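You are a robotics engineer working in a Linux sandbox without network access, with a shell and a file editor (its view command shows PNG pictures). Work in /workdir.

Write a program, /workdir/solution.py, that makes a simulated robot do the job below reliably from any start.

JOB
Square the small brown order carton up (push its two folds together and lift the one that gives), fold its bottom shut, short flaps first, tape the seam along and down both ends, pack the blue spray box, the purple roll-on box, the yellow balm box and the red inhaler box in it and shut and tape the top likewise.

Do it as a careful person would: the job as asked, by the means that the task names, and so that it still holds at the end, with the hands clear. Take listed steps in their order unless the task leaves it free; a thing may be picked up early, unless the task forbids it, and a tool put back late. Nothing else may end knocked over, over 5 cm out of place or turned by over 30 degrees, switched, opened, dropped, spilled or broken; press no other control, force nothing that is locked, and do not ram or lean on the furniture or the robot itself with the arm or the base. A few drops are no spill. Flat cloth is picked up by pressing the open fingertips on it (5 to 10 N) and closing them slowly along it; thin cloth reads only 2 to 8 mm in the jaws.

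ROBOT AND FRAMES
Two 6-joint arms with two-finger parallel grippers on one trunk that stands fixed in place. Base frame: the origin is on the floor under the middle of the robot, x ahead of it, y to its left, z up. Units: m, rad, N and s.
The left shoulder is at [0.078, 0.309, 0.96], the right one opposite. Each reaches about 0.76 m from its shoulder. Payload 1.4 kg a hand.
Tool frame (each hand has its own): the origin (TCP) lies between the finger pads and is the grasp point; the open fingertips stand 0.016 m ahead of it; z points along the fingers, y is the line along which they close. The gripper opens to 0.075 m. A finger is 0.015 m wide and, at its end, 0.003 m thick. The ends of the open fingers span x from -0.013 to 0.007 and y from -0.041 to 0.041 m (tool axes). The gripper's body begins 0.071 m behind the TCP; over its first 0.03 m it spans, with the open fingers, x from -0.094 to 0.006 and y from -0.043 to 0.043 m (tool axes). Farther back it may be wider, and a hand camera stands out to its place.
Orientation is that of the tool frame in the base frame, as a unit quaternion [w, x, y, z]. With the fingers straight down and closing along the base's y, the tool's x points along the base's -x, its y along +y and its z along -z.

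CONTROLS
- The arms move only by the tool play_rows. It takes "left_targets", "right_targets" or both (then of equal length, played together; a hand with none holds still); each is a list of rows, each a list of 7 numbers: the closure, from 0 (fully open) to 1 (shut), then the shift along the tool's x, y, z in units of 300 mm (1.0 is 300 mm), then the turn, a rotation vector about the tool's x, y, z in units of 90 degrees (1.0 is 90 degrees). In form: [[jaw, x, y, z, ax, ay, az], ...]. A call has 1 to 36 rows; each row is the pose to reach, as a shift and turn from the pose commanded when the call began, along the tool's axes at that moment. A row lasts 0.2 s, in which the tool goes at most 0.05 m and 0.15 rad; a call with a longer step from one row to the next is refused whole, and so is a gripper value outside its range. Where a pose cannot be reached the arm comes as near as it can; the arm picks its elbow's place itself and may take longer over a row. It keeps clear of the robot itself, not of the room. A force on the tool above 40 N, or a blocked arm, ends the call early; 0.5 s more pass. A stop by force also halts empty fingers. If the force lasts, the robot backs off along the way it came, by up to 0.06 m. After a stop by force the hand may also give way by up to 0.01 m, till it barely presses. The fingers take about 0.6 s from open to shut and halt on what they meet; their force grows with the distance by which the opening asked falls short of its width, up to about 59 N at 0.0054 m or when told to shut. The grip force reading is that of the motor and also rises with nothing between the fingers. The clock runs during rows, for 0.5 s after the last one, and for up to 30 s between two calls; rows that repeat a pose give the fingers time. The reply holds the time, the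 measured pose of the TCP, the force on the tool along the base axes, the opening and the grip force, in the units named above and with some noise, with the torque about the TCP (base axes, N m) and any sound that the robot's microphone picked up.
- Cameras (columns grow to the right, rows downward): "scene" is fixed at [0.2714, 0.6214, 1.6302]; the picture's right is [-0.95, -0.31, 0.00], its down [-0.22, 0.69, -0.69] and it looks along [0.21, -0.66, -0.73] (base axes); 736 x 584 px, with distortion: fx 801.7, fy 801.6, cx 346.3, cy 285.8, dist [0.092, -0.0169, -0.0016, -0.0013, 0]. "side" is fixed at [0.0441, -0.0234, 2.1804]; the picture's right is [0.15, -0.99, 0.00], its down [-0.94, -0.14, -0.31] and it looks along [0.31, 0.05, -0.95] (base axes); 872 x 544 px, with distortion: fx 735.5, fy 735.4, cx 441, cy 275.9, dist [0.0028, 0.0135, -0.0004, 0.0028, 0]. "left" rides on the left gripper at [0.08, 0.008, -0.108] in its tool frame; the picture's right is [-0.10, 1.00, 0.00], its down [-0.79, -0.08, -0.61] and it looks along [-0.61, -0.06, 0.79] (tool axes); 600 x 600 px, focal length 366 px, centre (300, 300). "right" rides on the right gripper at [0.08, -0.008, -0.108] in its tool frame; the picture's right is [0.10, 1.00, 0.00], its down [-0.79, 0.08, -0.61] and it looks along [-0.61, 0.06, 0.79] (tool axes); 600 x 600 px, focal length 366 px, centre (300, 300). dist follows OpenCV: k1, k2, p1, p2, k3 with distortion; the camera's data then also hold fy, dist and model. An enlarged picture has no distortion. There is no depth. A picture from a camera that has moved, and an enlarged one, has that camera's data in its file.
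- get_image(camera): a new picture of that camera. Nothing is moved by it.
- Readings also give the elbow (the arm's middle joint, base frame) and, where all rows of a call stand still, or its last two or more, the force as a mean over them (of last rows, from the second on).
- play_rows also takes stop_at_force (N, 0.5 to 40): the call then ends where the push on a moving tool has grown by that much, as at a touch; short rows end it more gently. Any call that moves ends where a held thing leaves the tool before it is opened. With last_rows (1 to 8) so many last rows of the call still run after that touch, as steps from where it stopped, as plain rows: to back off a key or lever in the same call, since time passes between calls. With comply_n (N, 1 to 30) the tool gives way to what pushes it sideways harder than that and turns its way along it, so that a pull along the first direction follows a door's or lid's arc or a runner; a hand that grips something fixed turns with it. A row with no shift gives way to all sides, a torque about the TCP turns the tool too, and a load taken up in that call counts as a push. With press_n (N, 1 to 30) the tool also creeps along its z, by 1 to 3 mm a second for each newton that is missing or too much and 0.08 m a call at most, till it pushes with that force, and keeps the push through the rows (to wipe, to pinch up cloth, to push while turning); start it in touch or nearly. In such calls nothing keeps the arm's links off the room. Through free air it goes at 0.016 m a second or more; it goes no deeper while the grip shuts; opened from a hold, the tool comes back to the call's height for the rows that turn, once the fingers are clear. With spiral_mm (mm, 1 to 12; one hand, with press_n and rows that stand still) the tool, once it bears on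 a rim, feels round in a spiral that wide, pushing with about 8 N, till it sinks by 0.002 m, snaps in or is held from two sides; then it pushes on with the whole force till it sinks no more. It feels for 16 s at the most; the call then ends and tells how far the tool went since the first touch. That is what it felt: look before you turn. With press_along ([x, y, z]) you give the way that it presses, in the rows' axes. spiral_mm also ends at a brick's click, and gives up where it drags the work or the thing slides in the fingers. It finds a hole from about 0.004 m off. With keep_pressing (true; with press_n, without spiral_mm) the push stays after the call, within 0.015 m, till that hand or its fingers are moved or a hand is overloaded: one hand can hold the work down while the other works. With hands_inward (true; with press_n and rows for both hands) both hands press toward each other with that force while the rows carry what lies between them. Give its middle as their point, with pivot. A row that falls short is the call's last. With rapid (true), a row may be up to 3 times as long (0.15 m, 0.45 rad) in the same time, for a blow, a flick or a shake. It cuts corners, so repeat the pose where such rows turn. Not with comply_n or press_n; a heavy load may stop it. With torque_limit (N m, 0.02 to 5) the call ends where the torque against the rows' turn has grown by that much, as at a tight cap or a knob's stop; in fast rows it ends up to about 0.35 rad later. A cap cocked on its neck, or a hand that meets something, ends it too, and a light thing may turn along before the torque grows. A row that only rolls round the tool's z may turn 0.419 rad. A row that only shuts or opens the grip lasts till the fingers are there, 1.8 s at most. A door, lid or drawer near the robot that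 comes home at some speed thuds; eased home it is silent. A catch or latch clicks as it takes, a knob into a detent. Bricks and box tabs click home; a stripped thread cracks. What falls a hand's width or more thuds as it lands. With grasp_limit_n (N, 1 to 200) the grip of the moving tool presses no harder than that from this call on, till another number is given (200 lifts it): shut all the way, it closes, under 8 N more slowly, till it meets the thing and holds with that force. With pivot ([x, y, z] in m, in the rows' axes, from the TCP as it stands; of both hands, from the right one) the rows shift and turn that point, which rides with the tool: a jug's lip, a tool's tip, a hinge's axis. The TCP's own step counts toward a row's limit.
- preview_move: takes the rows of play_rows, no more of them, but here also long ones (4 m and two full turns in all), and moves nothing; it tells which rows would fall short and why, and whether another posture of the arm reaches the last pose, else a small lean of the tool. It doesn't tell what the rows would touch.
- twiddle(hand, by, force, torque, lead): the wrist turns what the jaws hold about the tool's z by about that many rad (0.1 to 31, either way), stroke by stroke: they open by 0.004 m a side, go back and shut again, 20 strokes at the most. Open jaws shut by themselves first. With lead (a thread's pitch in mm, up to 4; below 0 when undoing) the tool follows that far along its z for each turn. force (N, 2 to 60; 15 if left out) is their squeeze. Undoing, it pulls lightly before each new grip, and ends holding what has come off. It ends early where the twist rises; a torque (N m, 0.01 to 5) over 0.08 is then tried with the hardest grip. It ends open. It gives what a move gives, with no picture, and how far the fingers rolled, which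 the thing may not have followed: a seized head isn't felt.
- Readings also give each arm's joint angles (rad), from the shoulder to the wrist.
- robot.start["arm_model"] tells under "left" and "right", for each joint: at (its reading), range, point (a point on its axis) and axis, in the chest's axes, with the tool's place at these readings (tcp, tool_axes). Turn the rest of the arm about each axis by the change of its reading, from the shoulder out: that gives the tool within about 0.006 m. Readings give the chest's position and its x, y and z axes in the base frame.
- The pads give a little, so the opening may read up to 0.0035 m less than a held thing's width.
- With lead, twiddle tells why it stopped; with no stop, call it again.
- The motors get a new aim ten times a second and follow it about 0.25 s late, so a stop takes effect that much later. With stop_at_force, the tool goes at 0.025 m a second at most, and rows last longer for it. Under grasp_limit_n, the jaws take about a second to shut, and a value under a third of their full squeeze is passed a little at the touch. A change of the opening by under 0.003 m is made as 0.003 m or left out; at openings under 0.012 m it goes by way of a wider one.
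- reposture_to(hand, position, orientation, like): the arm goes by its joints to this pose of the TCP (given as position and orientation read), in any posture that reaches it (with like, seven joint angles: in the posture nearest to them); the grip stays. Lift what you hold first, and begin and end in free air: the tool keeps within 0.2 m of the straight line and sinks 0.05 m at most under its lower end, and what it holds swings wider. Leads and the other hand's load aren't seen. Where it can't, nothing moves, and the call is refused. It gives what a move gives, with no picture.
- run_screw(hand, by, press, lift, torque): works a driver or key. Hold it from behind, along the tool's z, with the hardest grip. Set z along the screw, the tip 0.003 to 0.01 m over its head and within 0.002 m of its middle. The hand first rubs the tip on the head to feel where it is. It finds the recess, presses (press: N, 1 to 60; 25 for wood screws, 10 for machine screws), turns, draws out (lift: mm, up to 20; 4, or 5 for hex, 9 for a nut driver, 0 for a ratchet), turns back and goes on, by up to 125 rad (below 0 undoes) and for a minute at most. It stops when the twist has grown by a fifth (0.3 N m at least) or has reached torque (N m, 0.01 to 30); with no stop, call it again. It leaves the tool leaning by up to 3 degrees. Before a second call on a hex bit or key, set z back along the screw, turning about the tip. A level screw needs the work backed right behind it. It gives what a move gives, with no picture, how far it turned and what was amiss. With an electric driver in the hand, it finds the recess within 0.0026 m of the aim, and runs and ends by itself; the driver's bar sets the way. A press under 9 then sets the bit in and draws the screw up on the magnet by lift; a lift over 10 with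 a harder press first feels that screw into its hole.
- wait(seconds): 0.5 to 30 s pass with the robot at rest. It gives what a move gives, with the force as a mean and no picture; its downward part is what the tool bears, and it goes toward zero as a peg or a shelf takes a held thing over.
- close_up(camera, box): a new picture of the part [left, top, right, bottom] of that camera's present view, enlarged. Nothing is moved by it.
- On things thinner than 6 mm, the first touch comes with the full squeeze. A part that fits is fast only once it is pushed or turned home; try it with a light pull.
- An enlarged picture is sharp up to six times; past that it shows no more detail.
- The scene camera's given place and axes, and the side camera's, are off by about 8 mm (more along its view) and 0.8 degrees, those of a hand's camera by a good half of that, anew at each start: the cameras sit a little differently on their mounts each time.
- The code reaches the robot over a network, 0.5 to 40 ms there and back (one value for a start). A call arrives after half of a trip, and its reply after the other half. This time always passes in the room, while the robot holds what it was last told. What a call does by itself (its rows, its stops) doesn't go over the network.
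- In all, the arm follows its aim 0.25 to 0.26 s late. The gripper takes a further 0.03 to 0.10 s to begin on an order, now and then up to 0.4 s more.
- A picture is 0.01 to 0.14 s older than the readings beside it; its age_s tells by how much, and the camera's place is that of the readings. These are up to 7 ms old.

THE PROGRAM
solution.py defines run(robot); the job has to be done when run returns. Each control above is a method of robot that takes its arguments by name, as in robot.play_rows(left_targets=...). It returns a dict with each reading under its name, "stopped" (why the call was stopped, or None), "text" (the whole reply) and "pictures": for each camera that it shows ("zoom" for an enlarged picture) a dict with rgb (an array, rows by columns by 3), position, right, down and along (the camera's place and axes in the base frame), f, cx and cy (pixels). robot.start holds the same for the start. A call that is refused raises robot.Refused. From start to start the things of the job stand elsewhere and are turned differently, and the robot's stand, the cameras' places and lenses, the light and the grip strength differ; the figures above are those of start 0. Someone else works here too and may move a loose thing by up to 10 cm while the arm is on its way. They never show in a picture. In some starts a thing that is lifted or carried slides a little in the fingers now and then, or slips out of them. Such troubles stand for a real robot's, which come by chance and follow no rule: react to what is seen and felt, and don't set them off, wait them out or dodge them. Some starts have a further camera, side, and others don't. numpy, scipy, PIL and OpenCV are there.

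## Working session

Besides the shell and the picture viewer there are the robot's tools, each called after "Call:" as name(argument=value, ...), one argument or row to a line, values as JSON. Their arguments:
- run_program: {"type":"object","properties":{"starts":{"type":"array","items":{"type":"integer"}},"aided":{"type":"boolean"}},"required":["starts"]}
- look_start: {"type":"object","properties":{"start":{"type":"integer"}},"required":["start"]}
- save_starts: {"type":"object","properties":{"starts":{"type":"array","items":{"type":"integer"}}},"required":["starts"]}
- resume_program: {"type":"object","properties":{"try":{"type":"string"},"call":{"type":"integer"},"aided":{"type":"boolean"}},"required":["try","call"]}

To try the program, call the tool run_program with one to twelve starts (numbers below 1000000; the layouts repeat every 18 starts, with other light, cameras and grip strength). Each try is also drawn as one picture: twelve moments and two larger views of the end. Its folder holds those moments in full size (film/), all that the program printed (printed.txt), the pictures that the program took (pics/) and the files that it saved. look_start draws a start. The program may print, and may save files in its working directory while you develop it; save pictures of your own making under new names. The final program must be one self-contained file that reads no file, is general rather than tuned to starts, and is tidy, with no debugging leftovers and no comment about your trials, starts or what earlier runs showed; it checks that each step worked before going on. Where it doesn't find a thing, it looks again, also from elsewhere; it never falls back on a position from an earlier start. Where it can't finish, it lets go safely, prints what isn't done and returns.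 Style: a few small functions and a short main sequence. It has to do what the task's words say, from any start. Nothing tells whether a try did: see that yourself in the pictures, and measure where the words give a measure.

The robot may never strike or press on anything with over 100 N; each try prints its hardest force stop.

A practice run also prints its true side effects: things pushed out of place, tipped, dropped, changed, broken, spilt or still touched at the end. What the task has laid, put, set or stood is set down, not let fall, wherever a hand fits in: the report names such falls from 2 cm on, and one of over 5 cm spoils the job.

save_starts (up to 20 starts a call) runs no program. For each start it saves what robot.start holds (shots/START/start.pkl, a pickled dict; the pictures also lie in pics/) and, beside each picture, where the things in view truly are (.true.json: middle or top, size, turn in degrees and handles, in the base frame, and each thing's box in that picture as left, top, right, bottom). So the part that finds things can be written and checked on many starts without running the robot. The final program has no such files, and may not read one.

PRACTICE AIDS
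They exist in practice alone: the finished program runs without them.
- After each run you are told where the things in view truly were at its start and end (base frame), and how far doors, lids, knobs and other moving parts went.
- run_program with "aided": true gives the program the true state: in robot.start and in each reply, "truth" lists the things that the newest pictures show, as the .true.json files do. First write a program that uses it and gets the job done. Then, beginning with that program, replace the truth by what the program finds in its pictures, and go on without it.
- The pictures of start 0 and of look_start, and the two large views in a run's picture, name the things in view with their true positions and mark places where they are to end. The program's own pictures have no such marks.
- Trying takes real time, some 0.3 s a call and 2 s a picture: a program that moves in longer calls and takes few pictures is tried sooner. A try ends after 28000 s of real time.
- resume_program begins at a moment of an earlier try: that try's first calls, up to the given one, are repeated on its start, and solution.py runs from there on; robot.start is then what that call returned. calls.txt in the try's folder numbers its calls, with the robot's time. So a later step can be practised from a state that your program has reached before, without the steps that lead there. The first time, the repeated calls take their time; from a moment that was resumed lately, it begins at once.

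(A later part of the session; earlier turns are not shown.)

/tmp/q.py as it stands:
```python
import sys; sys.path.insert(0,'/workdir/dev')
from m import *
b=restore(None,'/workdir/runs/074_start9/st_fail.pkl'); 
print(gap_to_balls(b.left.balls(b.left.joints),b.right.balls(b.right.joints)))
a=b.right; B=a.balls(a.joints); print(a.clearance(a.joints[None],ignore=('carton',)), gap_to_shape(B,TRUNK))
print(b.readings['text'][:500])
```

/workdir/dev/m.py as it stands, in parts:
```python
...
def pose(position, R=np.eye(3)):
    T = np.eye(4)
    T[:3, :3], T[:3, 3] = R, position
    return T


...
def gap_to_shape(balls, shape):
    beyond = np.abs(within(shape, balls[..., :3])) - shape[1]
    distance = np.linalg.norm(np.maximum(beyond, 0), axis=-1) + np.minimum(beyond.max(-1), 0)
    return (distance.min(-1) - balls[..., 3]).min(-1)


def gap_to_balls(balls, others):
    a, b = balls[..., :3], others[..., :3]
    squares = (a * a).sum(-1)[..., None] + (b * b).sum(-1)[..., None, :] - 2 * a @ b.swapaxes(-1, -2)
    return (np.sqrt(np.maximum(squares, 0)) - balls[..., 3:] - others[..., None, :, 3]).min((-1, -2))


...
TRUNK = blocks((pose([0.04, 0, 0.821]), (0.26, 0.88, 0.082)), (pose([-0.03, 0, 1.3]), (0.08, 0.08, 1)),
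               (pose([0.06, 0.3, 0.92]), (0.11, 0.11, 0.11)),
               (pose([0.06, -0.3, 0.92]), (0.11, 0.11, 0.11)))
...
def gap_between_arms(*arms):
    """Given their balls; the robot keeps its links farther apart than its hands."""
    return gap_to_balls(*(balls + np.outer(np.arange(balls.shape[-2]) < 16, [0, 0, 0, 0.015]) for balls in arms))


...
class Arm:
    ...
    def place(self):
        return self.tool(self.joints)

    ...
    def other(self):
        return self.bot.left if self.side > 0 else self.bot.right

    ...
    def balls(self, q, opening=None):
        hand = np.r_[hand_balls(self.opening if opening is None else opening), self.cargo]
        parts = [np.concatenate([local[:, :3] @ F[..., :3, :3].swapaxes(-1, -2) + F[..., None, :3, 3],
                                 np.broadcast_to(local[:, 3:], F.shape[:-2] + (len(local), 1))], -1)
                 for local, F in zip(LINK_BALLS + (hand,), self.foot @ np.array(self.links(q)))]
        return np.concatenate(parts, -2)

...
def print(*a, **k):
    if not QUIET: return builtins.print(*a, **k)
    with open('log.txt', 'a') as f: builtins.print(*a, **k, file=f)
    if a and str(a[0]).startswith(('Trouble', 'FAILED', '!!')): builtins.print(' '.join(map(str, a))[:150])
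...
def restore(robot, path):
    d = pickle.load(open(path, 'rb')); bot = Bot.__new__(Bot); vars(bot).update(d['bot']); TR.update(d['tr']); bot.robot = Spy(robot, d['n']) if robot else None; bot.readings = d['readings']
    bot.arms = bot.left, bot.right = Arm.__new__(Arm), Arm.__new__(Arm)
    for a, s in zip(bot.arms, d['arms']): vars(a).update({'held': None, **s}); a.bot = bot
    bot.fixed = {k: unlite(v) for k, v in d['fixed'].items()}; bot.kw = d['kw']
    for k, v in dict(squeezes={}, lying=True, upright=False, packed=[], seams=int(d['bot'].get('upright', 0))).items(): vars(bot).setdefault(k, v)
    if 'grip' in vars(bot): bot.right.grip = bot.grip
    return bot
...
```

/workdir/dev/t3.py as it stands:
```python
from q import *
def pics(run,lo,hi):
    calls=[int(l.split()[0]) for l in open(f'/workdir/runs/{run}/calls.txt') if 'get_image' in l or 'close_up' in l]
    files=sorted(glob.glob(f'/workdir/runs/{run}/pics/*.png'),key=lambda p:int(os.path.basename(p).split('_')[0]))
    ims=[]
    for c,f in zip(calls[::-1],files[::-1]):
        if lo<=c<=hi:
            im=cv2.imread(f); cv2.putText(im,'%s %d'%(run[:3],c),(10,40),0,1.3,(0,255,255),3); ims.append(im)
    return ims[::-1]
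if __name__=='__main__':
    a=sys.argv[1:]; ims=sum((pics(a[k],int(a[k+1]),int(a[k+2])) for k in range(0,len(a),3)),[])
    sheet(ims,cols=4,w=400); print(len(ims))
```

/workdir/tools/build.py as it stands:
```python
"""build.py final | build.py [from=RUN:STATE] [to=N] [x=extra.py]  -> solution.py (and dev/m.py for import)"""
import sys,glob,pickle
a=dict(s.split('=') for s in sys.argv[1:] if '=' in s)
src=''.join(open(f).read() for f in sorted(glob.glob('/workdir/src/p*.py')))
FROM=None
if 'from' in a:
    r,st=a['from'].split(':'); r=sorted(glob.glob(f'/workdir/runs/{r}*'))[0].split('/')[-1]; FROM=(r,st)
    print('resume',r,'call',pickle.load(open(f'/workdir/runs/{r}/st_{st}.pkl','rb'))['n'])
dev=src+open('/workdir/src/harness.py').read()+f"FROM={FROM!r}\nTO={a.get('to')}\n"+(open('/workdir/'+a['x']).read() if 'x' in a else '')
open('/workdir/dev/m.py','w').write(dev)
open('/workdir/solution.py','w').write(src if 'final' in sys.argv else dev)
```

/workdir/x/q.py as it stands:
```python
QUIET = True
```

```bash
cd /workdir; sed -n '/^def shortfall/,/^def /p;/^class Bot/,$p' src/p2_arm.py
```

```text
def shortfall(text, arm):
    """From a reply, the row that an arm did not reach, and the distance and angle that were missing."""
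    found = re.search(arm.name + r' hand out of reach.*?row (\d+).*?short by (\S+) m and (\S+) rad', text)
    return np.array(found.groups() if found else (1, 1, 1), float)


class Bot:
class Bot:
    """Both arms, the cameras and what is known of the things around."""
    """Both arms, the cameras and what is known of the things around."""


    def __init__(self, robot):
    def __init__(self, robot):
        self.robot, self.readings = robot, robot.start
        self.robot, self.readings = robot, robot.start
        self.arms = self.left, self.right = Arm(self, 'left'), Arm(self, 'right')
        self.arms = self.left, self.right = Arm(self, 'left'), Arm(self, 'right')
        self.obstacles, self.places = {}, {}
        self.obstacles, self.places = {}, {}
        self.errors, self.root = np.zeros(len(ERROR_SPREAD)), np.diag(ERROR_SPREAD)
        self.errors, self.root = np.zeros(len(ERROR_SPREAD)), np.diag(ERROR_SPREAD)
        self.fixed = {name: View(picture, name) for name, picture in robot.start['pictures'].items()
        self.fixed = {name: View(picture, name) for name, picture in robot.start['pictures'].items()
                      if name in CAMERAS[2:]}
                      if name in CAMERAS[2:]}
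        self.tints, self.flat = {}, {}
        self.tints, self.flat = {}, {}
        self.fold, self.flaps, self.lying, self.upright = 2, np.zeros(4), True, False
        self.fold, self.flaps, self.lying, self.upright = 2, np.zeros(4), True, False
        self.seams, self.packed = 0, []
        self.seams, self.packed = 0, []


    def send(self, orders, patience=10, **options):
    def send(self, orders, patience=10, **options):
        """Plays commanded poses, given as equally long lists by arm. A loaded arm gets time to come to rest."""
        """Plays commanded poses, given as equally long lists by arm. A loaded arm gets time to come to rest."""
        paths = {arm: [arm.command] for arm in orders}
        paths = {arm: [arm.command] for arm in orders}
        for poses in zip(*orders.values()):
        for poses in zip(*orders.values()):
            count = int(max(steps_between(paths[arm][-1], T, 0.048, 8.3) for arm, T in zip(orders, poses))) + 1
            count = int(max(steps_between(paths[arm][-1], T, 0.048, 8.3) for arm, T in zip(orders, poses))) + 1
            for arm, T in zip(orders, poses):
            for arm, T in zip(orders, poses):
                paths[arm] += line(paths[arm][-1], T, count)
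                paths[arm] += line(paths[arm][-1], T, count)
        length, pause = len(next(iter(paths.values()))), 3 * any(arm.busy for arm in orders)
        length, pause = len(next(iter(paths.values()))), 3 * any(arm.busy for arm in orders)
        for first in range(1, length, 33):
        for first in range(1, length, 33):
            rows, parts = {}, {arm: path[first:first + 33] + path[-1:] * pause * (first + 33 >= length) for arm, path in paths.items()}
            rows, parts = {}, {arm: path[first:first + 33] + path[-1:] * pause * (first + 33 >= length) for arm, path in paths.items()}
            for arm, part in parts.items():
            for arm, part in parts.items():
                rows[arm.name + '_targets'] = [[1 - arm.opening / OPEN] + (T[:3, 3] / 0.3).tolist() + (rotation_vector(T) / (np.pi / 2)).tolist()
                rows[arm.name + '_targets'] = [[1 - arm.opening / OPEN] + (T[:3, 3] / 0.3).tolist() + (rotation_vector(T) / (np.pi / 2)).tolist()
                                               for T in inverse(arm.command) @ np.array(part)]
                                               for T in inverse(arm.command) @ np.array(part)]
            short = self.take(self.robot.play_rows(**rows, **options), length == 2, patience)
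            short = self.take(self.robot.play_rows(**rows, **options), length == 2, patience)
            done = min(short.values(), default=36)
            done = min(short.values(), default=36)
            for arm, part in parts.items():
            for arm, part in parts.items():
                arm.command = part[:done][-1]
                arm.command = part[:done][-1]
            for arm in short:
            for arm in short:
                arm.confirm()
                arm.confirm()
            if short and first + done < length:
            if short and first + done < length:
                return self.send({arm: path[first + done:] for arm, path in paths.items()}, patience - 1, **options)
                return self.send({arm: path[first + done:] for arm, path in paths.items()}, patience - 1, **options)


    def take(self, reply, single=False, patience=0):
    def take(self, reply, single=False, patience=0):
        """Notes a reply; gives by arm the row that fell a little short and ended the call. Any worse end is trouble."""
        """Notes a reply; gives by arm the row that fell a little short and ended the call. Any worse end is trouble."""
        self.readings = reply
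        self.readings = reply
        short = {arm: shortfall(reply['text'], arm) for arm in self.arms if arm.name + ' hand out of reach' in reply['text']}
        short = {arm: shortfall(reply['text'], arm) for arm in self.arms if arm.name + ' hand out of reach' in reply['text']}
        harmless = single or all(patience and gap < 0.015 and angle < 0.1 for _, gap, angle in short.values())
        harmless = single or all(patience and gap < 0.015 and angle < 0.1 for _, gap, angle in short.values())
        if reply['stopped'] or not harmless:
        if reply['stopped'] or not harmless:
            for arm in self.arms:
            for arm in self.arms:
                arm.restart()
                arm.restart()
                arm.confirm()
                arm.confirm()
            raise Trouble('a move ended early: %s' % (reply['stopped'] or 'out of reach'))
            raise Trouble('a move ended early: %s' % (reply['stopped'] or 'out of reach'))
        return {arm: int(row) for arm, (row, _, _) in short.items()}
        return {arm: int(row) for arm, (row, _, _) in short.items()}


    def wait(self, seconds):
    def wait(self, seconds):
        self.take(self.robot.wait(seconds=seconds))
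        self.take(self.robot.wait(seconds=seconds))


    def move(self, paths, step=0.025, angle=6, pushes=None, opening=None, tether=False):
    def move(self, paths, step=0.025, angle=6, pushes=None, opening=None, tether=False):
        """Moves hands together in straight lines through their poses; pushes grow on the way."""
        """Moves hands together in straight lines through their poses; pushes grow on the way."""
        legs = max(1, *map(len, paths.values()))
        legs = max(1, *map(len, paths.values()))
        stops = {arm: ([arm.goal, *poses] + [(arm.goal, *poses)[-1]] * legs)[:legs + 1]
        stops = {arm: ([arm.goal, *poses] + [(arm.goal, *poses)[-1]] * legs)[:legs + 1]
                 for arm, poses in paths.items()}
                 for arm, poses in paths.items()}
        counts = [int(max(steps_between(T[k], T[k + 1], step, angle) for T in stops.values())) + (3 if pushes else 1)
        counts = [int(max(steps_between(T[k], T[k + 1], step, angle) for T in stops.values())) + (3 if pushes else 1)
                  for k in range(legs)]
                  for k in range(legs)]
        plans = {arm: arm.solve(sum((line(T[k], T[k + 1], counts[k]) for k in range(legs)), []))
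        plans = {arm: arm.solve(sum((line(T[k], T[k + 1], counts[k]) for k in range(legs)), []))
                 for arm, T in stops.items()}
                 for arm, T in stops.items()}
        for arm, (_, room) in plans.items():
        for arm, (_, room) in plans.items():
            check(room.min() > -0.04, 'the %s arm cannot follow a path' % arm.name)
            check(room.min() > -0.04, 'the %s arm cannot follow a path' % arm.name)
        orders = {arm: [] for arm in plans}
        orders = {arm: [] for arm in plans}
        for arm, (joints, _) in plans.items():
        for arm, (joints, _) in plans.items():
            force, point = (pushes or {}).get(arm, arm.push)
            force, point = (pushes or {}).get(arm, arm.push)
            arm.opening = arm.opening if opening is None else opening
            arm.opening = arm.opening if opening is None else opening
            for q, present in zip(joints, np.linspace(arm.push[0], force, len(joints) + 1)[1:]):
            for q, present in zip(joints, np.linspace(arm.push[0], force, len(joints) + 1)[1:]):
                arm.push = (present, point)
                arm.push = (present, point)
                orders[arm].append(arm.tethered(arm.order(q)) if tether else arm.order(q))
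                orders[arm].append(arm.tethered(arm.order(q)) if tether else arm.order(q))
        self.send(orders)
        self.send(orders)


    def settle(self, *arms, ignore=(), rounds=3, tolerance=0.0015):
    def settle(self, *arms, ignore=(), rounds=3, tolerance=0.0015):
        for _ in range(rounds):
        for _ in range(rounds):
            before = [(arm.lead, arm.trim.copy()) for arm in arms]
            before = [(arm.lead, arm.trim.copy()) for arm in arms]
            if max([arm.correct(ignore) for arm in arms]) < tolerance:
            if max([arm.correct(ignore) for arm in arms]) < tolerance:
                for arm, (lead, trim) in zip(arms, before):
                for arm, (lead, trim) in zip(arms, before):
                    arm.lead, arm.trim = lead, trim
                    arm.lead, arm.trim = lead, trim
                return
                return
            self.send({arm: [arm.tethered(arm.order(arm.aim))] for arm in arms})
            self.send({arm: [arm.tethered(arm.order(arm.aim))] for arm in arms})


    def eye(self, view, errors):
    def eye(self, view, errors):
        """Where the camera of a view was, given the errors of arms and cameras."""
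        """Where the camera of a view was, given the errors of arms and cameras."""
        k = CAMERAS.index(view.camera)
        k = CAMERAS.index(view.camera)
        if view.camera in self.fixed:
        if view.camera in self.fixed:
            whole = self.fixed[view.camera].stated
            whole = self.fixed[view.camera].stated
            return nudged(whole, errors[24 + 6 * k:][:6]) @ inverse(whole) @ view.stated
            return nudged(whole, errors[24 + 6 * k:][:6]) @ inverse(whole) @ view.stated
        arm, own = self.arms[k], errors[18 * k:][:18]
        arm, own = self.arms[k], errors[18 * k:][:18]
        foot, mount = arm.fixtures(own)
        foot, mount = arm.fixtures(own)
        return foot @ arm.links(view.encoders + own[:6])[-1] @ mount
        return foot @ arm.links(view.encoders + own[:6])[-1] @ mount


    def learn(self, shift, covariance):
    def learn(self, shift, covariance):
        """Improves the calibration; both are given in units of its present doubt."""
        """Improves the calibration; both are given in units of its present doubt."""
        self.errors = self.errors + self.root @ shift
        self.errors = self.errors + self.root @ shift
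        self.root = self.root @ np.linalg.cholesky(covariance)
        self.root = self.root @ np.linalg.cholesky(covariance)
        for k, arm in enumerate(self.arms):
        for k, arm in enumerate(self.arms):
            arm.calibrate(self.errors[18 * k:][:18])
            arm.calibrate(self.errors[18 * k:][:18])
        for view in self.fixed.values():
        for view in self.fixed.values():
            view.place = self.eye(view, self.errors)
            view.place = self.eye(view, self.errors)


    def view(self, picture, camera):
    def view(self, picture, camera):
        view, k = View(picture, camera, self.tints.get(camera, 1)), CAMERAS.index(camera)
        view, k = View(picture, camera, self.tints.get(camera, 1)), CAMERAS.index(camera)
        view.encoders = self.arms[k].encoders if k < 2 else None
        view.encoders = self.arms[k].encoders if k < 2 else None
        view.place = self.eye(view, self.errors)
        view.place = self.eye(view, self.errors)
        view.rates = np.column_stack([difference(view.place, self.eye(view, self.errors + step)) / 1e-5
        view.rates = np.column_stack([difference(view.place, self.eye(view, self.errors + step)) / 1e-5
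                                      for step in 1e-5 * np.eye(len(self.errors))])
                                      for step in 1e-5 * np.eye(len(self.errors))])
        shake = view.rates[:, 18 * k:][:, :6] * JOINT_NOISE if k < 2 else np.zeros((6, 6))
        shake = view.rates[:, 18 * k:][:, :6] * JOINT_NOISE if k < 2 else np.zeros((6, 6))
        view.noise = np.linalg.cholesky(shake @ shake.T + 0.0004 ** 2 * np.eye(6))
        view.noise = np.linalg.cholesky(shake @ shake.T + 0.0004 ** 2 * np.eye(6))
        balls = np.concatenate([arm.balls(arm.joints)[:-len(arm.cargo) or None] for arm in self.arms])
        balls = np.concatenate([arm.balls(arm.joints)[:-len(arm.cargo) or None] for arm in self.arms])
        view.blockers = np.c_[at(inverse(view.place), balls[:, :3]), balls[:, 3]]
        view.blockers = np.c_[at(inverse(view.place), balls[:, :3]), balls[:, 3]]
        return view
        return view


    def look(self, arm):
    def look(self, arm):
        return self.view(self.robot.get_image(camera=arm.name)['pictures'][arm.name], arm.name)
        return self.view(self.robot.get_image(camera=arm.name)['pictures'][arm.name], arm.name)


    def look_fixed(self, target=None, radius=0.2):
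    def look_fixed(self, target=None, radius=0.2):
        """Views of the fixed cameras, enlarged around target if there is one."""
        """Views of the fixed cameras, enlarged around target if there is one."""
        views = []
        views = []
        for name, whole in self.fixed.items():
        for name, whole in self.fixed.items():
            if target is None:
            if target is None:
                picture = self.robot.get_image(camera=name)['pictures'][name]
                picture = self.robot.get_image(camera=name)['pictures'][name]
            else:
            else:
                size = np.array(whole.rgb.shape[1::-1])
                size = np.array(whole.rgb.shape[1::-1])
                reach = radius * whole.focus[0] / np.linalg.norm(whole.place[:3, 3] - target)
                reach = radius * whole.focus[0] / np.linalg.norm(whole.place[:3, 3] - target)
                half = size / 2 * np.clip(2 * reach / size[1], 1 / 6, 0.99)
                half = size / 2 * np.clip(2 * reach / size[1], 1 / 6, 0.99)
                middle = np.clip(whole.project(target), half, size - half)
                middle = np.clip(whole.project(target), half, size - half)
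                box = np.r_[middle - half, middle + half].astype(int).tolist()
                box = np.r_[middle - half, middle + half].astype(int).tolist()
                picture = self.robot.close_up(camera=name, box=box)['pictures']['zoom']
                picture = self.robot.close_up(camera=name, box=box)['pictures']['zoom']
            views.append(self.view(picture, name))
            views.append(self.view(picture, name))
        return views
        return views
```

```bash
cd /workdir; sed -n '1322,1326p' runs/158_start2001/solution.py; sed -n '14,34p' runs/158_start2001/log.txt | cut -c1-420; sed -n '18,27p' runs/158_start2004/log.txt | cut -c1-250; cd dev; python3 t3.py 158_start2001 222 245 2>&1 | tail -3
```

```text
    arm.move(shifted(poses[0], 0.008 * Z))
    arm.settle()
    arm.press(-force * Z, poses[0], step=0.004)
    for a, b, T in zip(spots, spots[1:], poses[1:]):
        arm.press(-force * Z + TABLE_FRICTION * force * unit(np.r_[(b - a)[:2], 1e-9]))
  194 tumble blue [ 0.329  0.257 41.253]  31s
   NOTE 202 ["right hand out of reach, approached as far as the arm can: row 6 (row 6: the arm would meet the robot's body; short by 0.008 m and 0.0 rad)"]
   NOTE 204 ["right hand out of reach, approached as far as the arm can: row 1 (row 1: the arm would meet the robot's body; short by 0.019 m and 0.035 rad)"]
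  219 carry_box right blue [ 0.637 -0.332  0.597]  27s
   NOTE 231 ['stopped in row 5 (left hand): the force on the tool passed its limit at 40 N (the readings are from after the stop); the commanded pose is now the mea']
!! call 233 store_boxes:1677 slide_box:1487 slide:1324 press:406 send:498 take:516
Trouble: a move ended early: stopped in row 5 (left hand): the force on the tool passed its limit at 40 N (the readings are from after the stop); the commanded pose is now the measured one
  252 found carton [  0.332  -0.257 -93.466] lying fold 2 [0. 0. 0. 0.] T None yaw None tilt None 
  283 slide_box left yellow [ 0.378  0.034 67.375] flat 23s
  308 tumble yellow [ 0.437  0.009 67.422]  33s
  332 carry_box right yellow [ 0.639 -0.26   0.131]  25s
  351 slide_box left purple [ 0.394  0.022 88.239] flat 14s
  376 tumble purple [ 0.465  0.021 89.581]  20s
  401 carry_box right purple [ 0.63  -0.186  0.371]  23s

== 4 stand the boxes aside: call 401 t=592 real 311 cpu 33
  456 pushed at 5.5 caught True believed fold 25
== 5 square the carton: call 489 t=756 real 114 cpu 5
  508 carton [  0.419  -0.171 131.379] fold 85 [-2.  0. -0. -1.] False  None  q 0.91 [124, 187, 144]
== 6 stand it up: call 508 t=788 real 24 cpu 3
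  514 carton [  0.419  -0.171 131.402] fold 85 [-2. -0. -0. -1.] False  None  q 0.96 [102, 128, 157, 106]
== 4 stand the boxes aside: call 296 t=463 real 225 cpu 12
  364 pushed at 5.5 caught False believed fold 2
  423 pushed at 3.5 caught True believed fold 25
== 5 square the carton: call 455 t=724 real 177 cpu 10
!! call 465 stand_up:2019 carry_by_flap:1992
Trouble: the flap was not gripped
  484 found carton [   0.474   -0.159 -100.914] lying fold 77 [0. 0. 0. 0.] T None yaw None tilt None 
  516 carton [  0.429  -0.169 131.063] fold 78 [-2.  1.  1. -1.] False  None  q 0.80 [106, 15, 147]
== 6 stand it up: call 516 t=817 real 77 cpu 18
  522 carton [  0.429  -0.169 131.102] fold 78 [-2. -0. -0. -0.] False  None  q 0.88 [101, 179, 137, 140]
3
```

View /workdir/v/a.png

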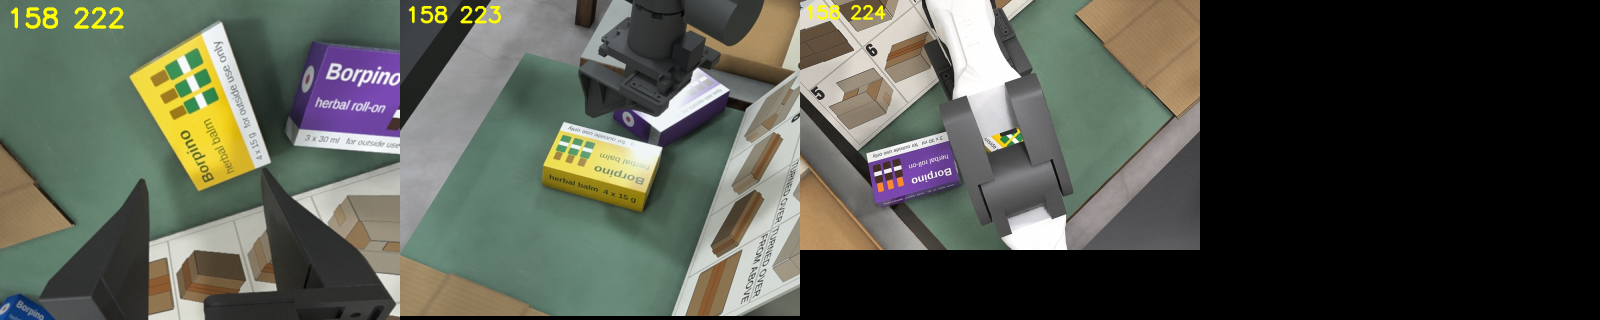

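```bash
cd /workdir; sed -n '/^class Arm/,/^def route/p' src/p2_arm.py | sed -n '/def order/,$p'
```

```text
    def order(self, q):
        """The pose to command for the joints q, with friction and loads allowed for."""
        self.lead = np.clip(self.lead + 4 * (q - self.aim), -FRICTION, FRICTION)
        self.aim, R, J = q, self.tool(q)[:3, :3], self.jacobian(q)
        wrench = sum(np.r_[force, np.cross(R @ point, force)] for force, point in (self.weight, self.push))
        strain = self.trim + J.T @ wrench / STIFFNESS
        # an order that lies too far beyond the hand for its force would count as a blocked arm
        strain /= max(1, (np.linalg.norm(J[:3] @ strain) - 0.0033 * np.linalg.norm(wrench[:3])) / 0.052)
        told = q - self.offsets + self.lead * (1 + BACKLASH / FRICTION) - DROOP + strain
        told[2] = max(told[2], 0.32)
        return self.links(np.clip(told, JOINT_LOW + 0.005, JOINT_HIGH - 0.005))[-1]

    def tethered(self, T):
        """An order drawn in so far that the arm does not count as blocked if it stays where it is."""
        gap = (T - self.stated)[:3, 3]
        return shifted(T, -unit(gap) * max(0, np.linalg.norm(gap) - 0.058 - 0.003 * np.linalg.norm(self.push[0] + self.weight[0])))

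    def correct(self, ignore=()):
        """Adds what the arm is short of its goal to its orders, except along the ways that it pushes."""
        J = self.jacobian(self.aim)
        miss = J @ (self.aim - self.joints)
        swing = np.cross(miss[3:], self.goal[:3, :3] @ self.push[1])
        for direction in ignore:
            miss[:3] -= ((miss[:3] + swing) @ direction) * direction
        short = np.linalg.solve(J, miss)
        short[np.abs(short) < 0.002] = 0
        back = short * self.lead < 0
        self.trim += np.where(back, 0.4, 0.8) * short
        self.trim *= min(1, 0.05 / max(np.linalg.norm(J[:3] @ self.trim), 1e-9))
        self.lead = np.where(back, np.sign(short) * FRICTION * 0.8, self.lead)
        return np.linalg.norm(miss[:3] + swing)

    def move(self, *poses, **how):
        self.bot.move({self: poses}, **how)

    def move_by(self, shift, **how):
        self.move(shifted(self.goal, shift), **how)

    def settle(self, **how):
        self.bot.settle(self, **how)

    def press(self, force, *poses, point=TIP, **how):
        """Builds up a push on point of the tool, while it goes through the poses."""
        self.bot.move({self: poses}, pushes={self: (force, point)}, **how)

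    def bear(self, grip, balls, middle, weight):
        """Takes on a load; grip is the tool's pose in the frame in which its balls and middle are given."""
        self.grip, self.cargo = grip, np.c_[at(inverse(grip), balls[:, :3]), balls[:, 3]]
        self.weight = (weight * Z, at(inverse(grip), middle))

    def set_jaws(self, opening, **how):
        self.opening = opening
        self.bot.send({self: [self.command]}, **how)

    def travel(self, T, opening=None):
        """Goes to T by a way round all known things."""
        goal, room = self.solve(T)
        check(room > -0.01, 'the %s arm cannot reach a pose' % self.name)
        if not self.other.busy and gap_between_arms(self.balls(goal, opening), self.other.balls(self.other.joints)) < -0.003:
            rest(self.other)
        self.opening = self.opening if opening is None else opening
        self.trim, self.push = np.zeros(6), (np.zeros(3), TIP)
        orders = []
        for q in route(self.clearance, self.aim, goal):
            count = int(np.abs(q - self.aim).max() / 0.1) + 1
            orders += [self.order(step) for step in np.linspace(self.aim, q, count + 1)[1:]]
        self.bot.send({self: orders})


def route(clearance, start, goal):
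```

```bash
cd /workdir; sed -n '1,/def order/p' src/p2_arm.py
```

```text
# ---------------------------------------------------------------------------- the arms

JOINT_LOW = np.array([-2.583, -1.536, 0.035, -1.536, 0.035, -2.059])
JOINT_HIGH = np.array([3.019, 2.059, 3.054, 1.536, 3.106, 2.059])
STIFFNESS = np.array([80, 80, 80, 10, 10, 10])
FRICTION = np.array([0.006, 0.020, 0.017, 0.013, 0.013, 0.013])    # angle by which a joint trails
DROOP = np.array([0, 0.002, 0.004, 0, 0, 0])
BACKLASH = np.radians([0.09, 0.09, 0.03, 0.17, 0.22, 0.25])
JOINT_NOISE = np.radians([0.1, 0.12, 0.12, 0.2, 0.2, 0.2])
CAMERAS = ('left', 'right', 'scene', 'side')
# how far off may be each arm's joints, foot and camera mount, and then each fixed camera
ERROR_SPREAD = np.r_[np.tile([8, 14, 8, 35, 20, 45, 8, 3, 4, 12, 12, 1, 5, 5, 5, 7, 7, 7], 2),
                     np.tile([9, 9, 9, 14, 14, 14], 2)] / 1000
UPPER_ARM, FOREARM, WRIST = 0.264, np.array([0.245, 0, 0.06]), 0.0741
FLANGE_TO_TOOL = pose([0.1662, 0, -0.044], turn(Y, 90))
OPEN = 0.075
TIP = 0.016 * Z
TRUNK = blocks((pose([0.04, 0, 0.821]), (0.26, 0.88, 0.082)), (pose([-0.03, 0, 1.3]), (0.08, 0.08, 1)),
               (pose([0.06, 0.3, 0.92]), (0.11, 0.11, 0.11)),
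               (pose([0.06, -0.3, 0.92]), (0.11, 0.11, 0.11)))
LINK_BALLS = (chain([0, 0, 0.12, 0.042], [0, 0, UPPER_ARM, 0.042], 4),
              chain([0.03, 0, 0.05, 0.04], [0.23, 0, 0.06, 0.034], 7),
              np.array([[0, 0, 0, 0.04], [0.05, 0, 0.03, 0.04], [0.074, 0, 0.07, 0.038]]),
              chain([-0.015, 0, 0, 0.038], [0.015, 0, 0, 0.038], 2))


def hand_balls(opening):
    balls = [chain([-0.044, 0, -0.11, 0.035], [-0.044, 0, -0.14, 0.035], 2),
             chain([0, 0, -0.112, 0.015], [0.06, 0, -0.112, 0.013], 4), [[0.082, 0, -0.112, 0.02]]]
    for side in (-1, 1):
        near, far = side * (opening / 2 + 0.002), side * (opening / 2 + 0.012)
        balls += [chain([0, near, 0.012, 0.005], [-0.006, far, -0.055, 0.013], 6),
                  chain([-0.016, near, -0.003, 0.006], [-0.082, far, -0.06, 0.013], 5),
                  chain([-0.075, side * 0.028, -0.086, 0.021], [-0.012, side * 0.028, -0.086, 0.021], 3)]
    return np.concatenate(balls)


def gap_between_arms(*arms):
    """Given their balls; the robot keeps its links farther apart than its hands."""
    return gap_to_balls(*(balls + np.outer(np.arange(balls.shape[-2]) < 16, [0, 0, 0, 0.015]) for balls in arms))


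def tip_at(point, R, offset=TIP):
    """The tool pose that puts the fingertips, or another point of the tool, at point."""
    return pose(point - R @ offset, R)


def backed(T, distance):
    return T @ pose(-distance * Z)


def meeting_point(inward):
    """The point of the shut fingertips that meets a surface, given the way into it in the tool's axes."""
    return np.array([-0.001, 0, 0.016]) + [0.007, 0.003, 0] * np.clip(5 * inward, -1, 1)


def takes_hold(inward):
    """Whether the fingers' ends meet that surface; their edges and backs would slide on it."""
    roots = np.array([[x, y, -0.05] for x in (0.006, -0.094) for y in (-0.024, 0.024)]) - meeting_point(inward)
    return (roots @ inward).max() < -0.018 and 0.9 * inward[0] + 0.45 * abs(inward[1]) - inward[2] < -0.15


def hinge(axis, angle, offset):
    T = np.zeros(np.shape(angle) + (4, 4))
    i, j = (axis + 1) % 3, (axis + 2) % 3
    T[..., axis, axis] = T[..., 3, 3] = 1
    T[..., i, i] = T[..., j, j] = np.cos(angle)
    T[..., j, i], T[..., i, j] = np.sin(angle), -np.sin(angle)
    T[..., :3, 3] = offset
    return T


class Arm:
    """An arm's geometry, calibration and present orders. Joints and poses are the true ones."""

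    def __init__(self, bot, name):
        self.bot, self.name = bot, name
        self.side = 1 if name == 'right' else -1
        self.shoulder = np.array([0.06, -0.3 * self.side, 0.96])
        self.opening, self.cargo, self.offsets = OPEN, np.zeros((0, 4)), np.zeros(6)
        self.weight, self.held = (np.zeros(3), TIP), None
        self.restart()
        self.lens = inverse(self.command) @ View(bot.readings['pictures'][name]).stated
        self.calibrate(np.zeros(18))

    def calibrate(self, errors):
        """Errors of the six joints, of the arm's foot and of the camera's mount."""
        self.aim, self.offsets = self.aim + errors[:6] - self.offsets, errors[:6]
        self.foot, self.mount = self.fixtures(errors)

    def fixtures(self, errors):
        return nudged(pose(self.shoulder), errors[6:12]) @ pose(-self.shoulder), nudged(self.lens, errors[12:])

    @property
    def stated(self):
        w, x, y, z = self.reading('orientation')
        return pose(self.reading('position'), Rotation.from_quat([x, y, z, w]).as_matrix())

    def restart(self):
        """Takes the place where the arm is as the one it was told."""
        self.lead, self.trim, self.push = np.zeros(6), np.zeros(6), (np.zeros(3), TIP)
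        self.command, self.aim = self.stated, self.joints

    def confirm(self):
        """Tells the robot outright to be where it is, since rows only say how to go on from the last one."""
        position, orientation, like = (self.reading(what).tolist() for what in ('position', 'orientation', 'joint angles'))
        self.command = self.stated
        with contextlib.suppress(self.bot.robot.Refused):
            self.bot.readings = self.bot.robot.reposture_to(hand=self.name, position=position, orientation=orientation, like=like)

    def reading(self, what):
        return np.array(self.bot.readings[self.name + '_' + what])

    @property
    def encoders(self):
        return np.delete(self.reading('joint angles'), 2) - BACKLASH * self.lead / FRICTION

    @property
    def joints(self):
        return self.encoders + self.offsets

    @property
    def place(self):
        return self.tool(self.joints)

    @property
    def other(self):
        return self.bot.left if self.side > 0 else self.bot.right

    @property
    def busy(self):
        return self.push[0].any() or self.weight[0].any()

    @property
    def goal(self):
        return self.tool(self.aim)

    def links(self, q):
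        q = np.moveaxis(np.asarray(q), -1, 0)
        upper = hinge(2, self.side * q[0], self.shoulder) @ hinge(1, q[1], 0.02 * X)
        fore = upper @ hinge(1, q[2] - np.pi / 2, UPPER_ARM * Z)
        wrist = fore @ hinge(1, q[3], FOREARM)
        flange = wrist @ hinge(2, self.side * (np.pi / 2 - q[4]), WRIST * X)
        return upper, fore, wrist, flange, flange @ hinge(0, self.side * q[5], 0) @ FLANGE_TO_TOOL

    def tool(self, q):
        return self.foot @ self.links(q)[-1]

    def solve(self, T):
        """The joints for one pose or many, and how far they are from their limits."""
        F = inverse(self.foot) @ np.asarray(T) @ inverse(FLANGE_TO_TOOL)
        x, y, z = np.moveaxis(F[..., :3, 3] - self.shoulder, -1, 0)
        azimuth = np.arctan2(y, x)
        M = hinge(2, -azimuth, 0) @ F
        pitch, roll = np.arctan2(-M[..., 2, 0], M[..., 0, 0]), np.arctan2(-M[..., 1, 2], M[..., 1, 1])
        out, up = np.hypot(x, y) - 0.02 - WRIST * np.cos(pitch), z + WRIST * np.sin(pitch)
        a, b, span = UPPER_ARM, np.linalg.norm(FOREARM), np.hypot(out, up)
        bend = np.arccos(np.clip((span ** 2 - a * a - b * b) / (2 * a * b), -1, 1))
        lift = np.arctan2(out, up) - np.arctan2(b * np.sin(bend), a + b * np.cos(bend))
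        elbow = bend + np.arctan2(FOREARM[2], FOREARM[0])
        q = np.stack([self.side * azimuth, lift, elbow, wrap(pitch - lift - elbow + np.pi / 2, 2 * np.pi),
                      np.pi / 2 - self.side * np.arcsin(np.clip(M[..., 1, 0], -1, 1)), self.side * roll], -1)
        room = np.minimum(q - self.offsets - JOINT_LOW, JOINT_HIGH - q + self.offsets).min(-1)
        return q, np.minimum(room, (a + b - span - 0.003) * 10)

    def jacobian(self, q):
        T = self.tool(q + np.r_[np.zeros((1, 6)), 1e-5 * np.eye(6)])
        spin = T[1:, :3, :3] @ T[0, :3, :3].T
        return np.c_[T[1:, :3, 3] - T[0, :3, 3], spin[:, [2, 0, 1], [1, 2, 0]]].T / 1e-5

    def balls(self, q, opening=None):
        hand = np.r_[hand_balls(self.opening if opening is None else opening), self.cargo]
        parts = [np.concatenate([local[:, :3] @ F[..., :3, :3].swapaxes(-1, -2) + F[..., None, :3, 3],
                                 np.broadcast_to(local[:, 3:], F.shape[:-2] + (len(local), 1))], -1)
                 for local, F in zip(LINK_BALLS + (hand,), self.foot @ np.array(self.links(q)))]
        return np.concatenate(parts, -2)

    def clearance(self, q, ignore=(), opening=None, alone=False, touch=None):
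        """The gap to the nearest thing not named in ignore; the fingers' ends may meet the shape touch."""
        balls = self.balls(q, opening)
        shapes = [shape for name, shape in self.bot.obstacles.items() if name not in ignore]
        gap = gap_to_shape(balls, joined(shapes + [TRUNK]))
        upper_arm = np.stack([balls[..., 0, :] + k * (balls[..., 1, :] - balls[..., 0, :]) for k in range(-2, 3)], -2)
        gap = np.minimum(gap, gap_to_balls(balls[..., 16:, :], upper_arm) - 0.025)
        if touch is not None:
            gap = np.minimum(gap, gap_to_shape(balls[..., balls.reshape(-1, *balls.shape[-2:])[0, :, 3] > 0.009, :], touch))
        return gap if alone else np.minimum(gap, gap_between_arms(balls, self.other.balls(self.other.joints)))

    def rate(self, options, alone=True, **how):
        """For each series of poses its least gap, or a tenth of its joints' room; 0.02 is plenty."""
        q, room = self.solve(options)
        scores = np.minimum(room.min(1) / 10, 0.02)
        good = np.flatnonzero(scores > 0)
        for part in np.array_split(good, len(good) // 100 + 1) if len(good) else ():
            scores[part] = np.minimum(scores[part], self.clearance(q[part], alone=alone, **how).min(1))
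        return scores

    def choose(self, options, costs=0, **how):
        """The series of poses that has enough room and costs least."""
        options = np.array(options)
        scores = self.rate(options, **how)
        best = (np.minimum(scores, 0.012) - costs - (scores < 0)).argmax()
        check(scores[best] >= 0, 'the %s arm has no room for its work' % self.name)
        return options[best]

    def raised(self, T, height, about=np.zeros(3)):
        """T lifted, and leaned outward about a point of the tool as far as the wrist needs it."""
        T = shifted(T, height * Z)
        axis = np.cross(T[:3, 3] - self.shoulder, Z)
        options = np.array([turned(T, axis, angle, at(T, about)) for angle in range(0, 45, 2)])
        return options[np.minimum(self.solve(options)[1], 0.06).argmax()]

    def order(self, q):
```

```bash
cd /workdir; grep -h -c "meet the robot" runs/1[3-5][0-9]_start*/log.txt | sort | uniq -c; grep -l "meet the robot" runs/1[2-5][0-9]_start*/log.txt | while read f; do echo $f $(grep -c "meet the robot" $f) $(grep "meet the robot" $f | awk '{print $2 substr($3,3,1)}' | head -8); done
```

```text
     26 0
      1 3
      2 4
runs/156_start20/log.txt 3 908l 1194r 1239r
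runs/156_start25/log.txt 4 917r 919r 921r 985r
runs/158_start2001/log.txt 4 137r 138r 202r 204r
```

```bash
cd /workdir/dev; cat q.py | head -40; ls ../runs/158_start2001/*.pkl | xargs -n1 basename | tr '\n' ' '; ls ../runs/156_start20/*.pkl ../runs/156_start25/*.pkl| xargs -n1 basename | grep st_c | tr '\n' ' '; grep -h "meet the robot\|^!!" ../runs/156_start2[05]/log.txt | cut -c1-200
```

```text
import sys,pickle; sys.path.insert(0,'/workdir/dev')
from m import *
import m
def load(run,name):
    bot=restore(None,f'/workdir/runs/{run}/st_{name}.pkl'); views=[unlite(v) for v in pickle.load(open(f'/workdir/runs/{run}/views_{name}.pkl','rb'))]
    return bot,views
def draw(fit,others=None):
    ims=[]
    shape=fit.model(fit.x)
    for k,(v,place) in enumerate(zip(fit.views,fit.places)):
        im=v.rgb[...,::-1].clip(0,255).astype(np.uint8).copy()
        for p in outline(shape,v,place,others)[2]: cv2.circle(im,(int(round(p[0])),int(round(p[1]))),2,(0,0,255),-1)
        b,l,px,o=fit.edges[k]; ok=np.abs(fit.misses(k,shape,place))<1
        for p in v.project(on_blocks(shape,b,l),place)[ok]: cv2.circle(im,(int(round(p[0])),int(round(p[1]))),2,(0,255,0),-1)
        ims.append(im)
    return ims
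def sheet(ims,path='/workdir/v/a.png',cols=3,w=480):
    ims=[cv2.resize(i,(w,int(w*i.shape[0]/i.shape[1])),interpolation=cv2.INTER_AREA) for i in ims]; h=min(max(i.shape[0] for i in ims),int(w*0.8))
    ims=[np.pad(i[:h],((0,h-i[:h].shape[0]),(0,0),(0,0))) for i in ims]; ims+=[0*ims[0]]*(-len(ims)%cols)
    cv2.imwrite(path,np.vstack([np.hstack(ims[k:k+cols]) for k in range(0,len(ims),cols)]))
m.QUIET=False; import builtins; print=builtins.print
import glob,json,os
def picture(bot,run,call):
    """the view that a run took at this call"""
    calls=[int(l.split()[0]) for l in open(f'/workdir/runs/{run}/calls.txt') if 'get_image' in l or 'close_up' in l]
    files=sorted(glob.glob(f'/workdir/runs/{run}/pics/*.png'),key=lambda p:int(os.path.basename(p).split('_')[0]))[-len(calls):]
    f=files[calls.index(call)]; d=json.load(open(f[:-3]+'json')); d['rgb']=cv2.imread(f)[...,::-1]; cam=f.split('_')[-1][:-4]
    if cam=='zoom': cam=min(bot.fixed,key=lambda n:np.linalg.norm(bot.fixed[n].stated[:3,3]-d['position']))
    elif cam not in bot.fixed:
        a=getattr(bot,cam); own=Arm.__new__(Arm); vars(own).update(vars(a)); own.foot=np.eye(4)
        q=own.solve(View(d).stated@inverse(a.lens))[0]; bot.readings[cam+'_joint angles']=np.insert(q,2,0); a.lead=0*a.lead
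    return m._view(bot,d,cam)
st_1.pkl st_10.pkl st_11.pkl st_2.pkl st_3.pkl st_4.pkl st_5.pkl st_6.pkl st_7.pkl st_8.pkl st_9.pkl st_c1015.pkl st_c1108.pkl st_c1174.pkl st_c1189.pkl st_c128.pkl st_c140.pkl st_c194.pkl st_c219.pkl st_c233.pkl st_c283.pkl st_c308.pkl st_c332.pkl st_c351.pkl st_c376.pkl st_c401.pkl st_c597.pkl st_c697.pkl st_c708.pkl st_c790.pkl st_c826.pkl st_c849.pkl st_c889.pkl st_c913.pkl st_c952.pkl st_c975.pkl st_g1003.pkl st_g1007.pkl st_g809.pkl st_g814.pkl st_g818.pkl st_g869.pkl st_g877.pkl st_g881.pkl st_g933.pkl st_g940.pkl st_g944.pkl st_g995.pkl views_c140.pkl views_c233.pkl views_cal.pkl views_g1003.pkl views_g1007.pkl views_g809.pkl views_g814.pkl views_g818.pkl views_g869.pkl views_g877.pkl views_g881.pkl views_g933.pkl views_g940.pkl views_g944.pkl views_g995.pkl views_survey.pkl st_c1006.pkl st_c1073.pkl st_c1095.pkl st_c1126.pkl st_c114.pkl st_c1147.pkl st_c1180.pkl st_c1196.pkl st_c1241.pkl st_c142.pkl st_c168.pkl st_c191.pkl st_c195.pkl st_c218.pkl st_c238.pkl st_c261.pkl st_c280.pkl st_c299.pkl st_c322.pkl st_c343.pkl st_c564.pkl st_c626.pkl st_c699.pkl st_c776.pkl st_c855.pkl st_c865.pkl st_c910.pkl st_c981.pkl st_c1022.pkl st_c106.pkl st_c1116.pkl st_c1169.pkl st_c1239.pkl st_c124.pkl st_c1249.pkl st_c146.pkl st_c169.pkl st_c188.pkl st_c211.pkl st_c232.pkl st_c255.pkl st_c276.pkl st_c586.pkl st_c669.pkl st_c679.pkl st_c750.pkl st_c784.pkl st_c803.pkl st_c837.pkl st_c858.pkl st_c893.pkl st_c923.pkl st_c990.pkl !! call 564 shut_and_tape:2428 fold_flaps:2199 press_near_flap:2184 settle:401 settle:540 send:496 take:506
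!! call 699 shut_and_tape:2431 tape_far_half:2387 roll:2330 send:496 take:506
   NOTE 908 ["left hand out of reach, approached as far as the arm can: row 6 (row 6: the arm would meet the robot's body; short by 0.009 m and 0.017 rad)"]
!! call 910 turn_over:2468 stand_up:2010 carry_by_flap:1978 travel:428 send:496 take:506
!! call 1006 pack_boxes:2592 lower_box:2554 check_grip:2534
   NOTE 1194 ["right hand out of reach, approached as far as the arm can: row 6 (row 6: the arm would meet the robot's body; short by 0.009 m and 0.0 rad)"]
!! call 1196 pack_boxes:2590 bring_box_near:2520 carry_box:1603 set_box_down:1592 send:496 take:506
   NOTE 1239 ["right hand out of reach, approached as far as the arm can: row 6 (row 6: the arm would meet the robot's body; short by 0.01 m and 0.0 rad)"]
!! call 1241 pack_boxes:2590 bring_box_near:2520 carry_box:1603 set_box_down:1592 send:496 take:506
   NOTE 917 ["right hand out of reach, approached as far as the arm can: row 1 (row 1: the arm would meet the robot's body; short by 0.007 m and 0.017 rad)"]
   NOTE 919 ["right hand out of reach, approached as far as the arm can: row 1 (row 1: the arm would meet the robot's body; short by 0.01 m and 0.035 rad)"]
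   NOTE 921 ["right hand out of reach, approached as far as the arm can: row 2 (row 2: the arm would meet the robot's body; short by 0.005 m and 0.0 rad)"]
!! call 923 pack_boxes:2590 bring_box_near:2520 carry_box:1603 set_box_down:1594 send:496 take:506
   NOTE 985 ["right hand out of reach, approached as far as the arm can: row 1 (row 1: the arm would meet the robot's body; short by 0.005 m and 0.017 rad)"]
!! call 1116 shut_and_tape:2428 fold_flaps:2199 press_near_flap:2186
```

```bash
cd /workdir/dev; cat > t9.py <<'E'
from q import *
np.set_printoptions(precision=3,suppress=True,linewidth=200)
for run,name,side in (('158_start2001','c140','right'),('156_start20','c910','left'),('156_start20','c1196','right'),('156_start25','c923','right')):
    bot=restore(None,f'/workdir/runs/{run}/st_{name}.pkl'); a=getattr(bot,side)
    b=a.balls(a.joints); 
    print(run,name,side,'q',a.joints,'tool',a.place[:3,3],a.place[:3,2], 'other tool',a.other.place[:3,3])
    for k in range(4):
        g=np.array([gap_to_shape(b[i:i+1],(TRUNK[0][k:k+1],TRUNK[1][k:k+1])) for i in range(len(b))]); print('  trunk',k,g.min().round(3),g.argmin(),b[g.argmin()])
    o=a.other.balls(a.other.joints); d=np.linalg.norm(b[:,None,:3]-o[None,:,:3],axis=-1)-b[:,None,3]-o[None,:,3]; i,j=np.unravel_index(d.argmin(),d.shape); print('  other',d.min().round(3),i,j,b[i],o[j], 'model',gap_between_arms(b,o).round(3))
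    up=np.stack([b[0]+k*(b[1]-b[0]) for k in range(-2,3)]); print('  own',gap_to_balls(b[16:],up).round(3))
E
python3 t9.py
```

```text
158_start2001 c140 right q [ 1.192  0.705  1.814 -0.15   1.43   1.89 ] tool [0.217 0.241 0.839] [ 0.137  0.694 -0.706] other tool [0.299 0.395 0.812]
  trunk 0 0.008 28 [0.191 0.176 0.848 0.013]
  trunk 1 0.11 3 [ 0.138 -0.122  1.158  0.042]
  trunk 2 0.028 22 [0.134 0.201 0.943 0.02 ]
  trunk 3 0.04 0 [ 0.105 -0.208  1.048  0.042]
  other 0.102 37 23 [0.238 0.267 0.852 0.005] [0.278 0.368 0.823 0.005] model 0.102
  own 0.277
156_start20 c910 left q [ 1.373  0.518  2.466 -1.243  2.085 -1.337] tool [ 0.258 -0.105  0.913] [ 0.651 -0.744 -0.15 ] other tool [ 0.178 -0.551  1.056]
  trunk 0 0.021 36 [ 0.188 -0.049  0.9    0.021]
  trunk 1 0.056 11 [0.104 0.06  0.957 0.04 ]
  trunk 2 0.05 0 [0.07  0.225 1.065 0.042]
  trunk 3 0.122 33 [ 0.153 -0.115  0.902  0.013]
  other 0.194 47 0 [ 0.166 -0.116  0.964  0.013] [ 0.065 -0.312  1.08   0.042] model 0.179
  own 0.215
156_start20 c1196 right q [-0.199 -0.196  2.785 -0.101  1.587  0.013] tool [ 0.317 -0.356  0.828] [ 0.601 -0.135 -0.788] other tool [0.176 0.551 1.061]
  trunk 0 -0.003 22 [ 0.187 -0.327  0.865  0.02 ]
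  trunk 1 0.215 3 [ 0.028 -0.297  1.219  0.042]
  trunk 2 0.515 0 [ 0.057 -0.302  1.078  0.042]
  trunk 3 0.052 22 [ 0.187 -0.327  0.865  0.02 ]
  other 0.512 3 3 [ 0.028 -0.297  1.219  0.042] [0.052 0.299 1.224 0.042] model 0.482
  own 0.101
156_start25 c923 right q [-0.208 -0.079  2.815 -0.26   1.574 -0.001] tool [ 0.322 -0.356  0.81 ] [ 0.62  -0.13  -0.774] other tool [0.175 0.545 1.053]
  trunk 0 0.0 22 [ 0.19  -0.328  0.845  0.02 ]
  trunk 1 0.222 3 [ 0.054 -0.3    1.223  0.042]
  trunk 2 0.515 0 [ 0.068 -0.303  1.079  0.042]
  trunk 3 0.058 22 [ 0.19  -0.328  0.845  0.02 ]
  other 0.517 3 3 [ 0.054 -0.3    1.223  0.042] [0.053 0.3   1.223 0.042] model 0.487
  own 0.119
```

```bash
cd /workdir; cp -r src /tmp/src_0958; cat tools/dryall.sh; python3 - <<'E'
import sys; sys.path.insert(0,'tools'); from ed import *
sub(p2,"(pose([0.04, 0, 0.821]), (0.26, 0.88, 0.082))","(pose([0.04, 0, 0.821]), (0.276, 0.88, 0.098))")
E
python3 tools/build.py; time W=160 tools/dryall.sh
```

```text
#!/bin/bash
# dry-run layouts (default all), short report
cd /workdir; L=${@:-0 1 2 3 4 5 6 7 8 9 10 11 12 13 14 15 16 17}
for n in $L; do echo $n; done | xargs -P 2 -I{} sh -c 'OMP_NUM_THREADS=1 OPENBLAS_NUM_THREADS=1 timeout 550 python3 tools/dry.py {} > /tmp/dry{}.txt 2>&1'
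for n in $L; do echo "$n: $(cat /tmp/dry$n.txt | grep -v '^== state' | tr -d "'\n" | cut -c1-${W:-260})"; done
0: t=1698 calls=646 leafletL/pick_box:1563=-1
1: t=1786 calls=687 hands/play:1423=2 purpleR/pick_box:1563=3
2: t=1810 calls=701 hands/play:1423=1 trunkL/fold_short_flaps^:2109=3
3: t=1736 calls=664 hands/play:1423=-3 trunkL/fold_short_flaps^:2109=3
4: t=1721 calls=657 hands/play:1423=2
5: t=1738 calls=662 hands/play:1423=2 trunkL/fold_short_flaps^:2109=3
6: t=1700 calls=648 hands/play:1423=0
7: t=1748 calls=665 hands/play:1423=1 trunkL/fold_short_flaps^:2109=3
8: t=1753 calls=668 trunkL/fold_short_flaps^:2109=-11 trunkL/approach^:1942=-6 redR/feel_table:1774=-3 redR/push_folds:1795=-3 trunkL/slip_off^:2145=-3 trunkL/roll
9: t=1673 calls=628 trunkL/fold_short_flaps^:2109=-13 trunkL/approach^:1942=-9 trunkL/slip_off^:2145=-5 trunkL/roll_long_flap^:2134=-4 hands/play:1423=1 redR/pick_
10: t=1721 calls=657 hands/play:1423=-2 redR/pick_box:1563=4
11: t=1746 calls=666 hands/play:1423=-3 trunkL/fold_short_flaps^:2109=3
12: t=1705 calls=651 hands/play:1423=-0 trunkL/fold_short_flaps^:2109=3
13: t=1757 calls=672 purpleR/pick_box:1563=1 redR/pick_box^:1555=3
14: t=1754 calls=670 trunkL/fold_short_flaps^:2109=3
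15: t=1721 calls=657 hands/play:1423=2
16: t=1670 calls=635 trunkL/fold_short_flaps^:2109=3
17: t=1753 calls=673 hands/play:1423=-5 purpleR/pick_box:1563=-1 trunkL/fold_short_flaps^:2109=3
real	8m17.308s
user	14m54.526s
sys	1m5.628s
```

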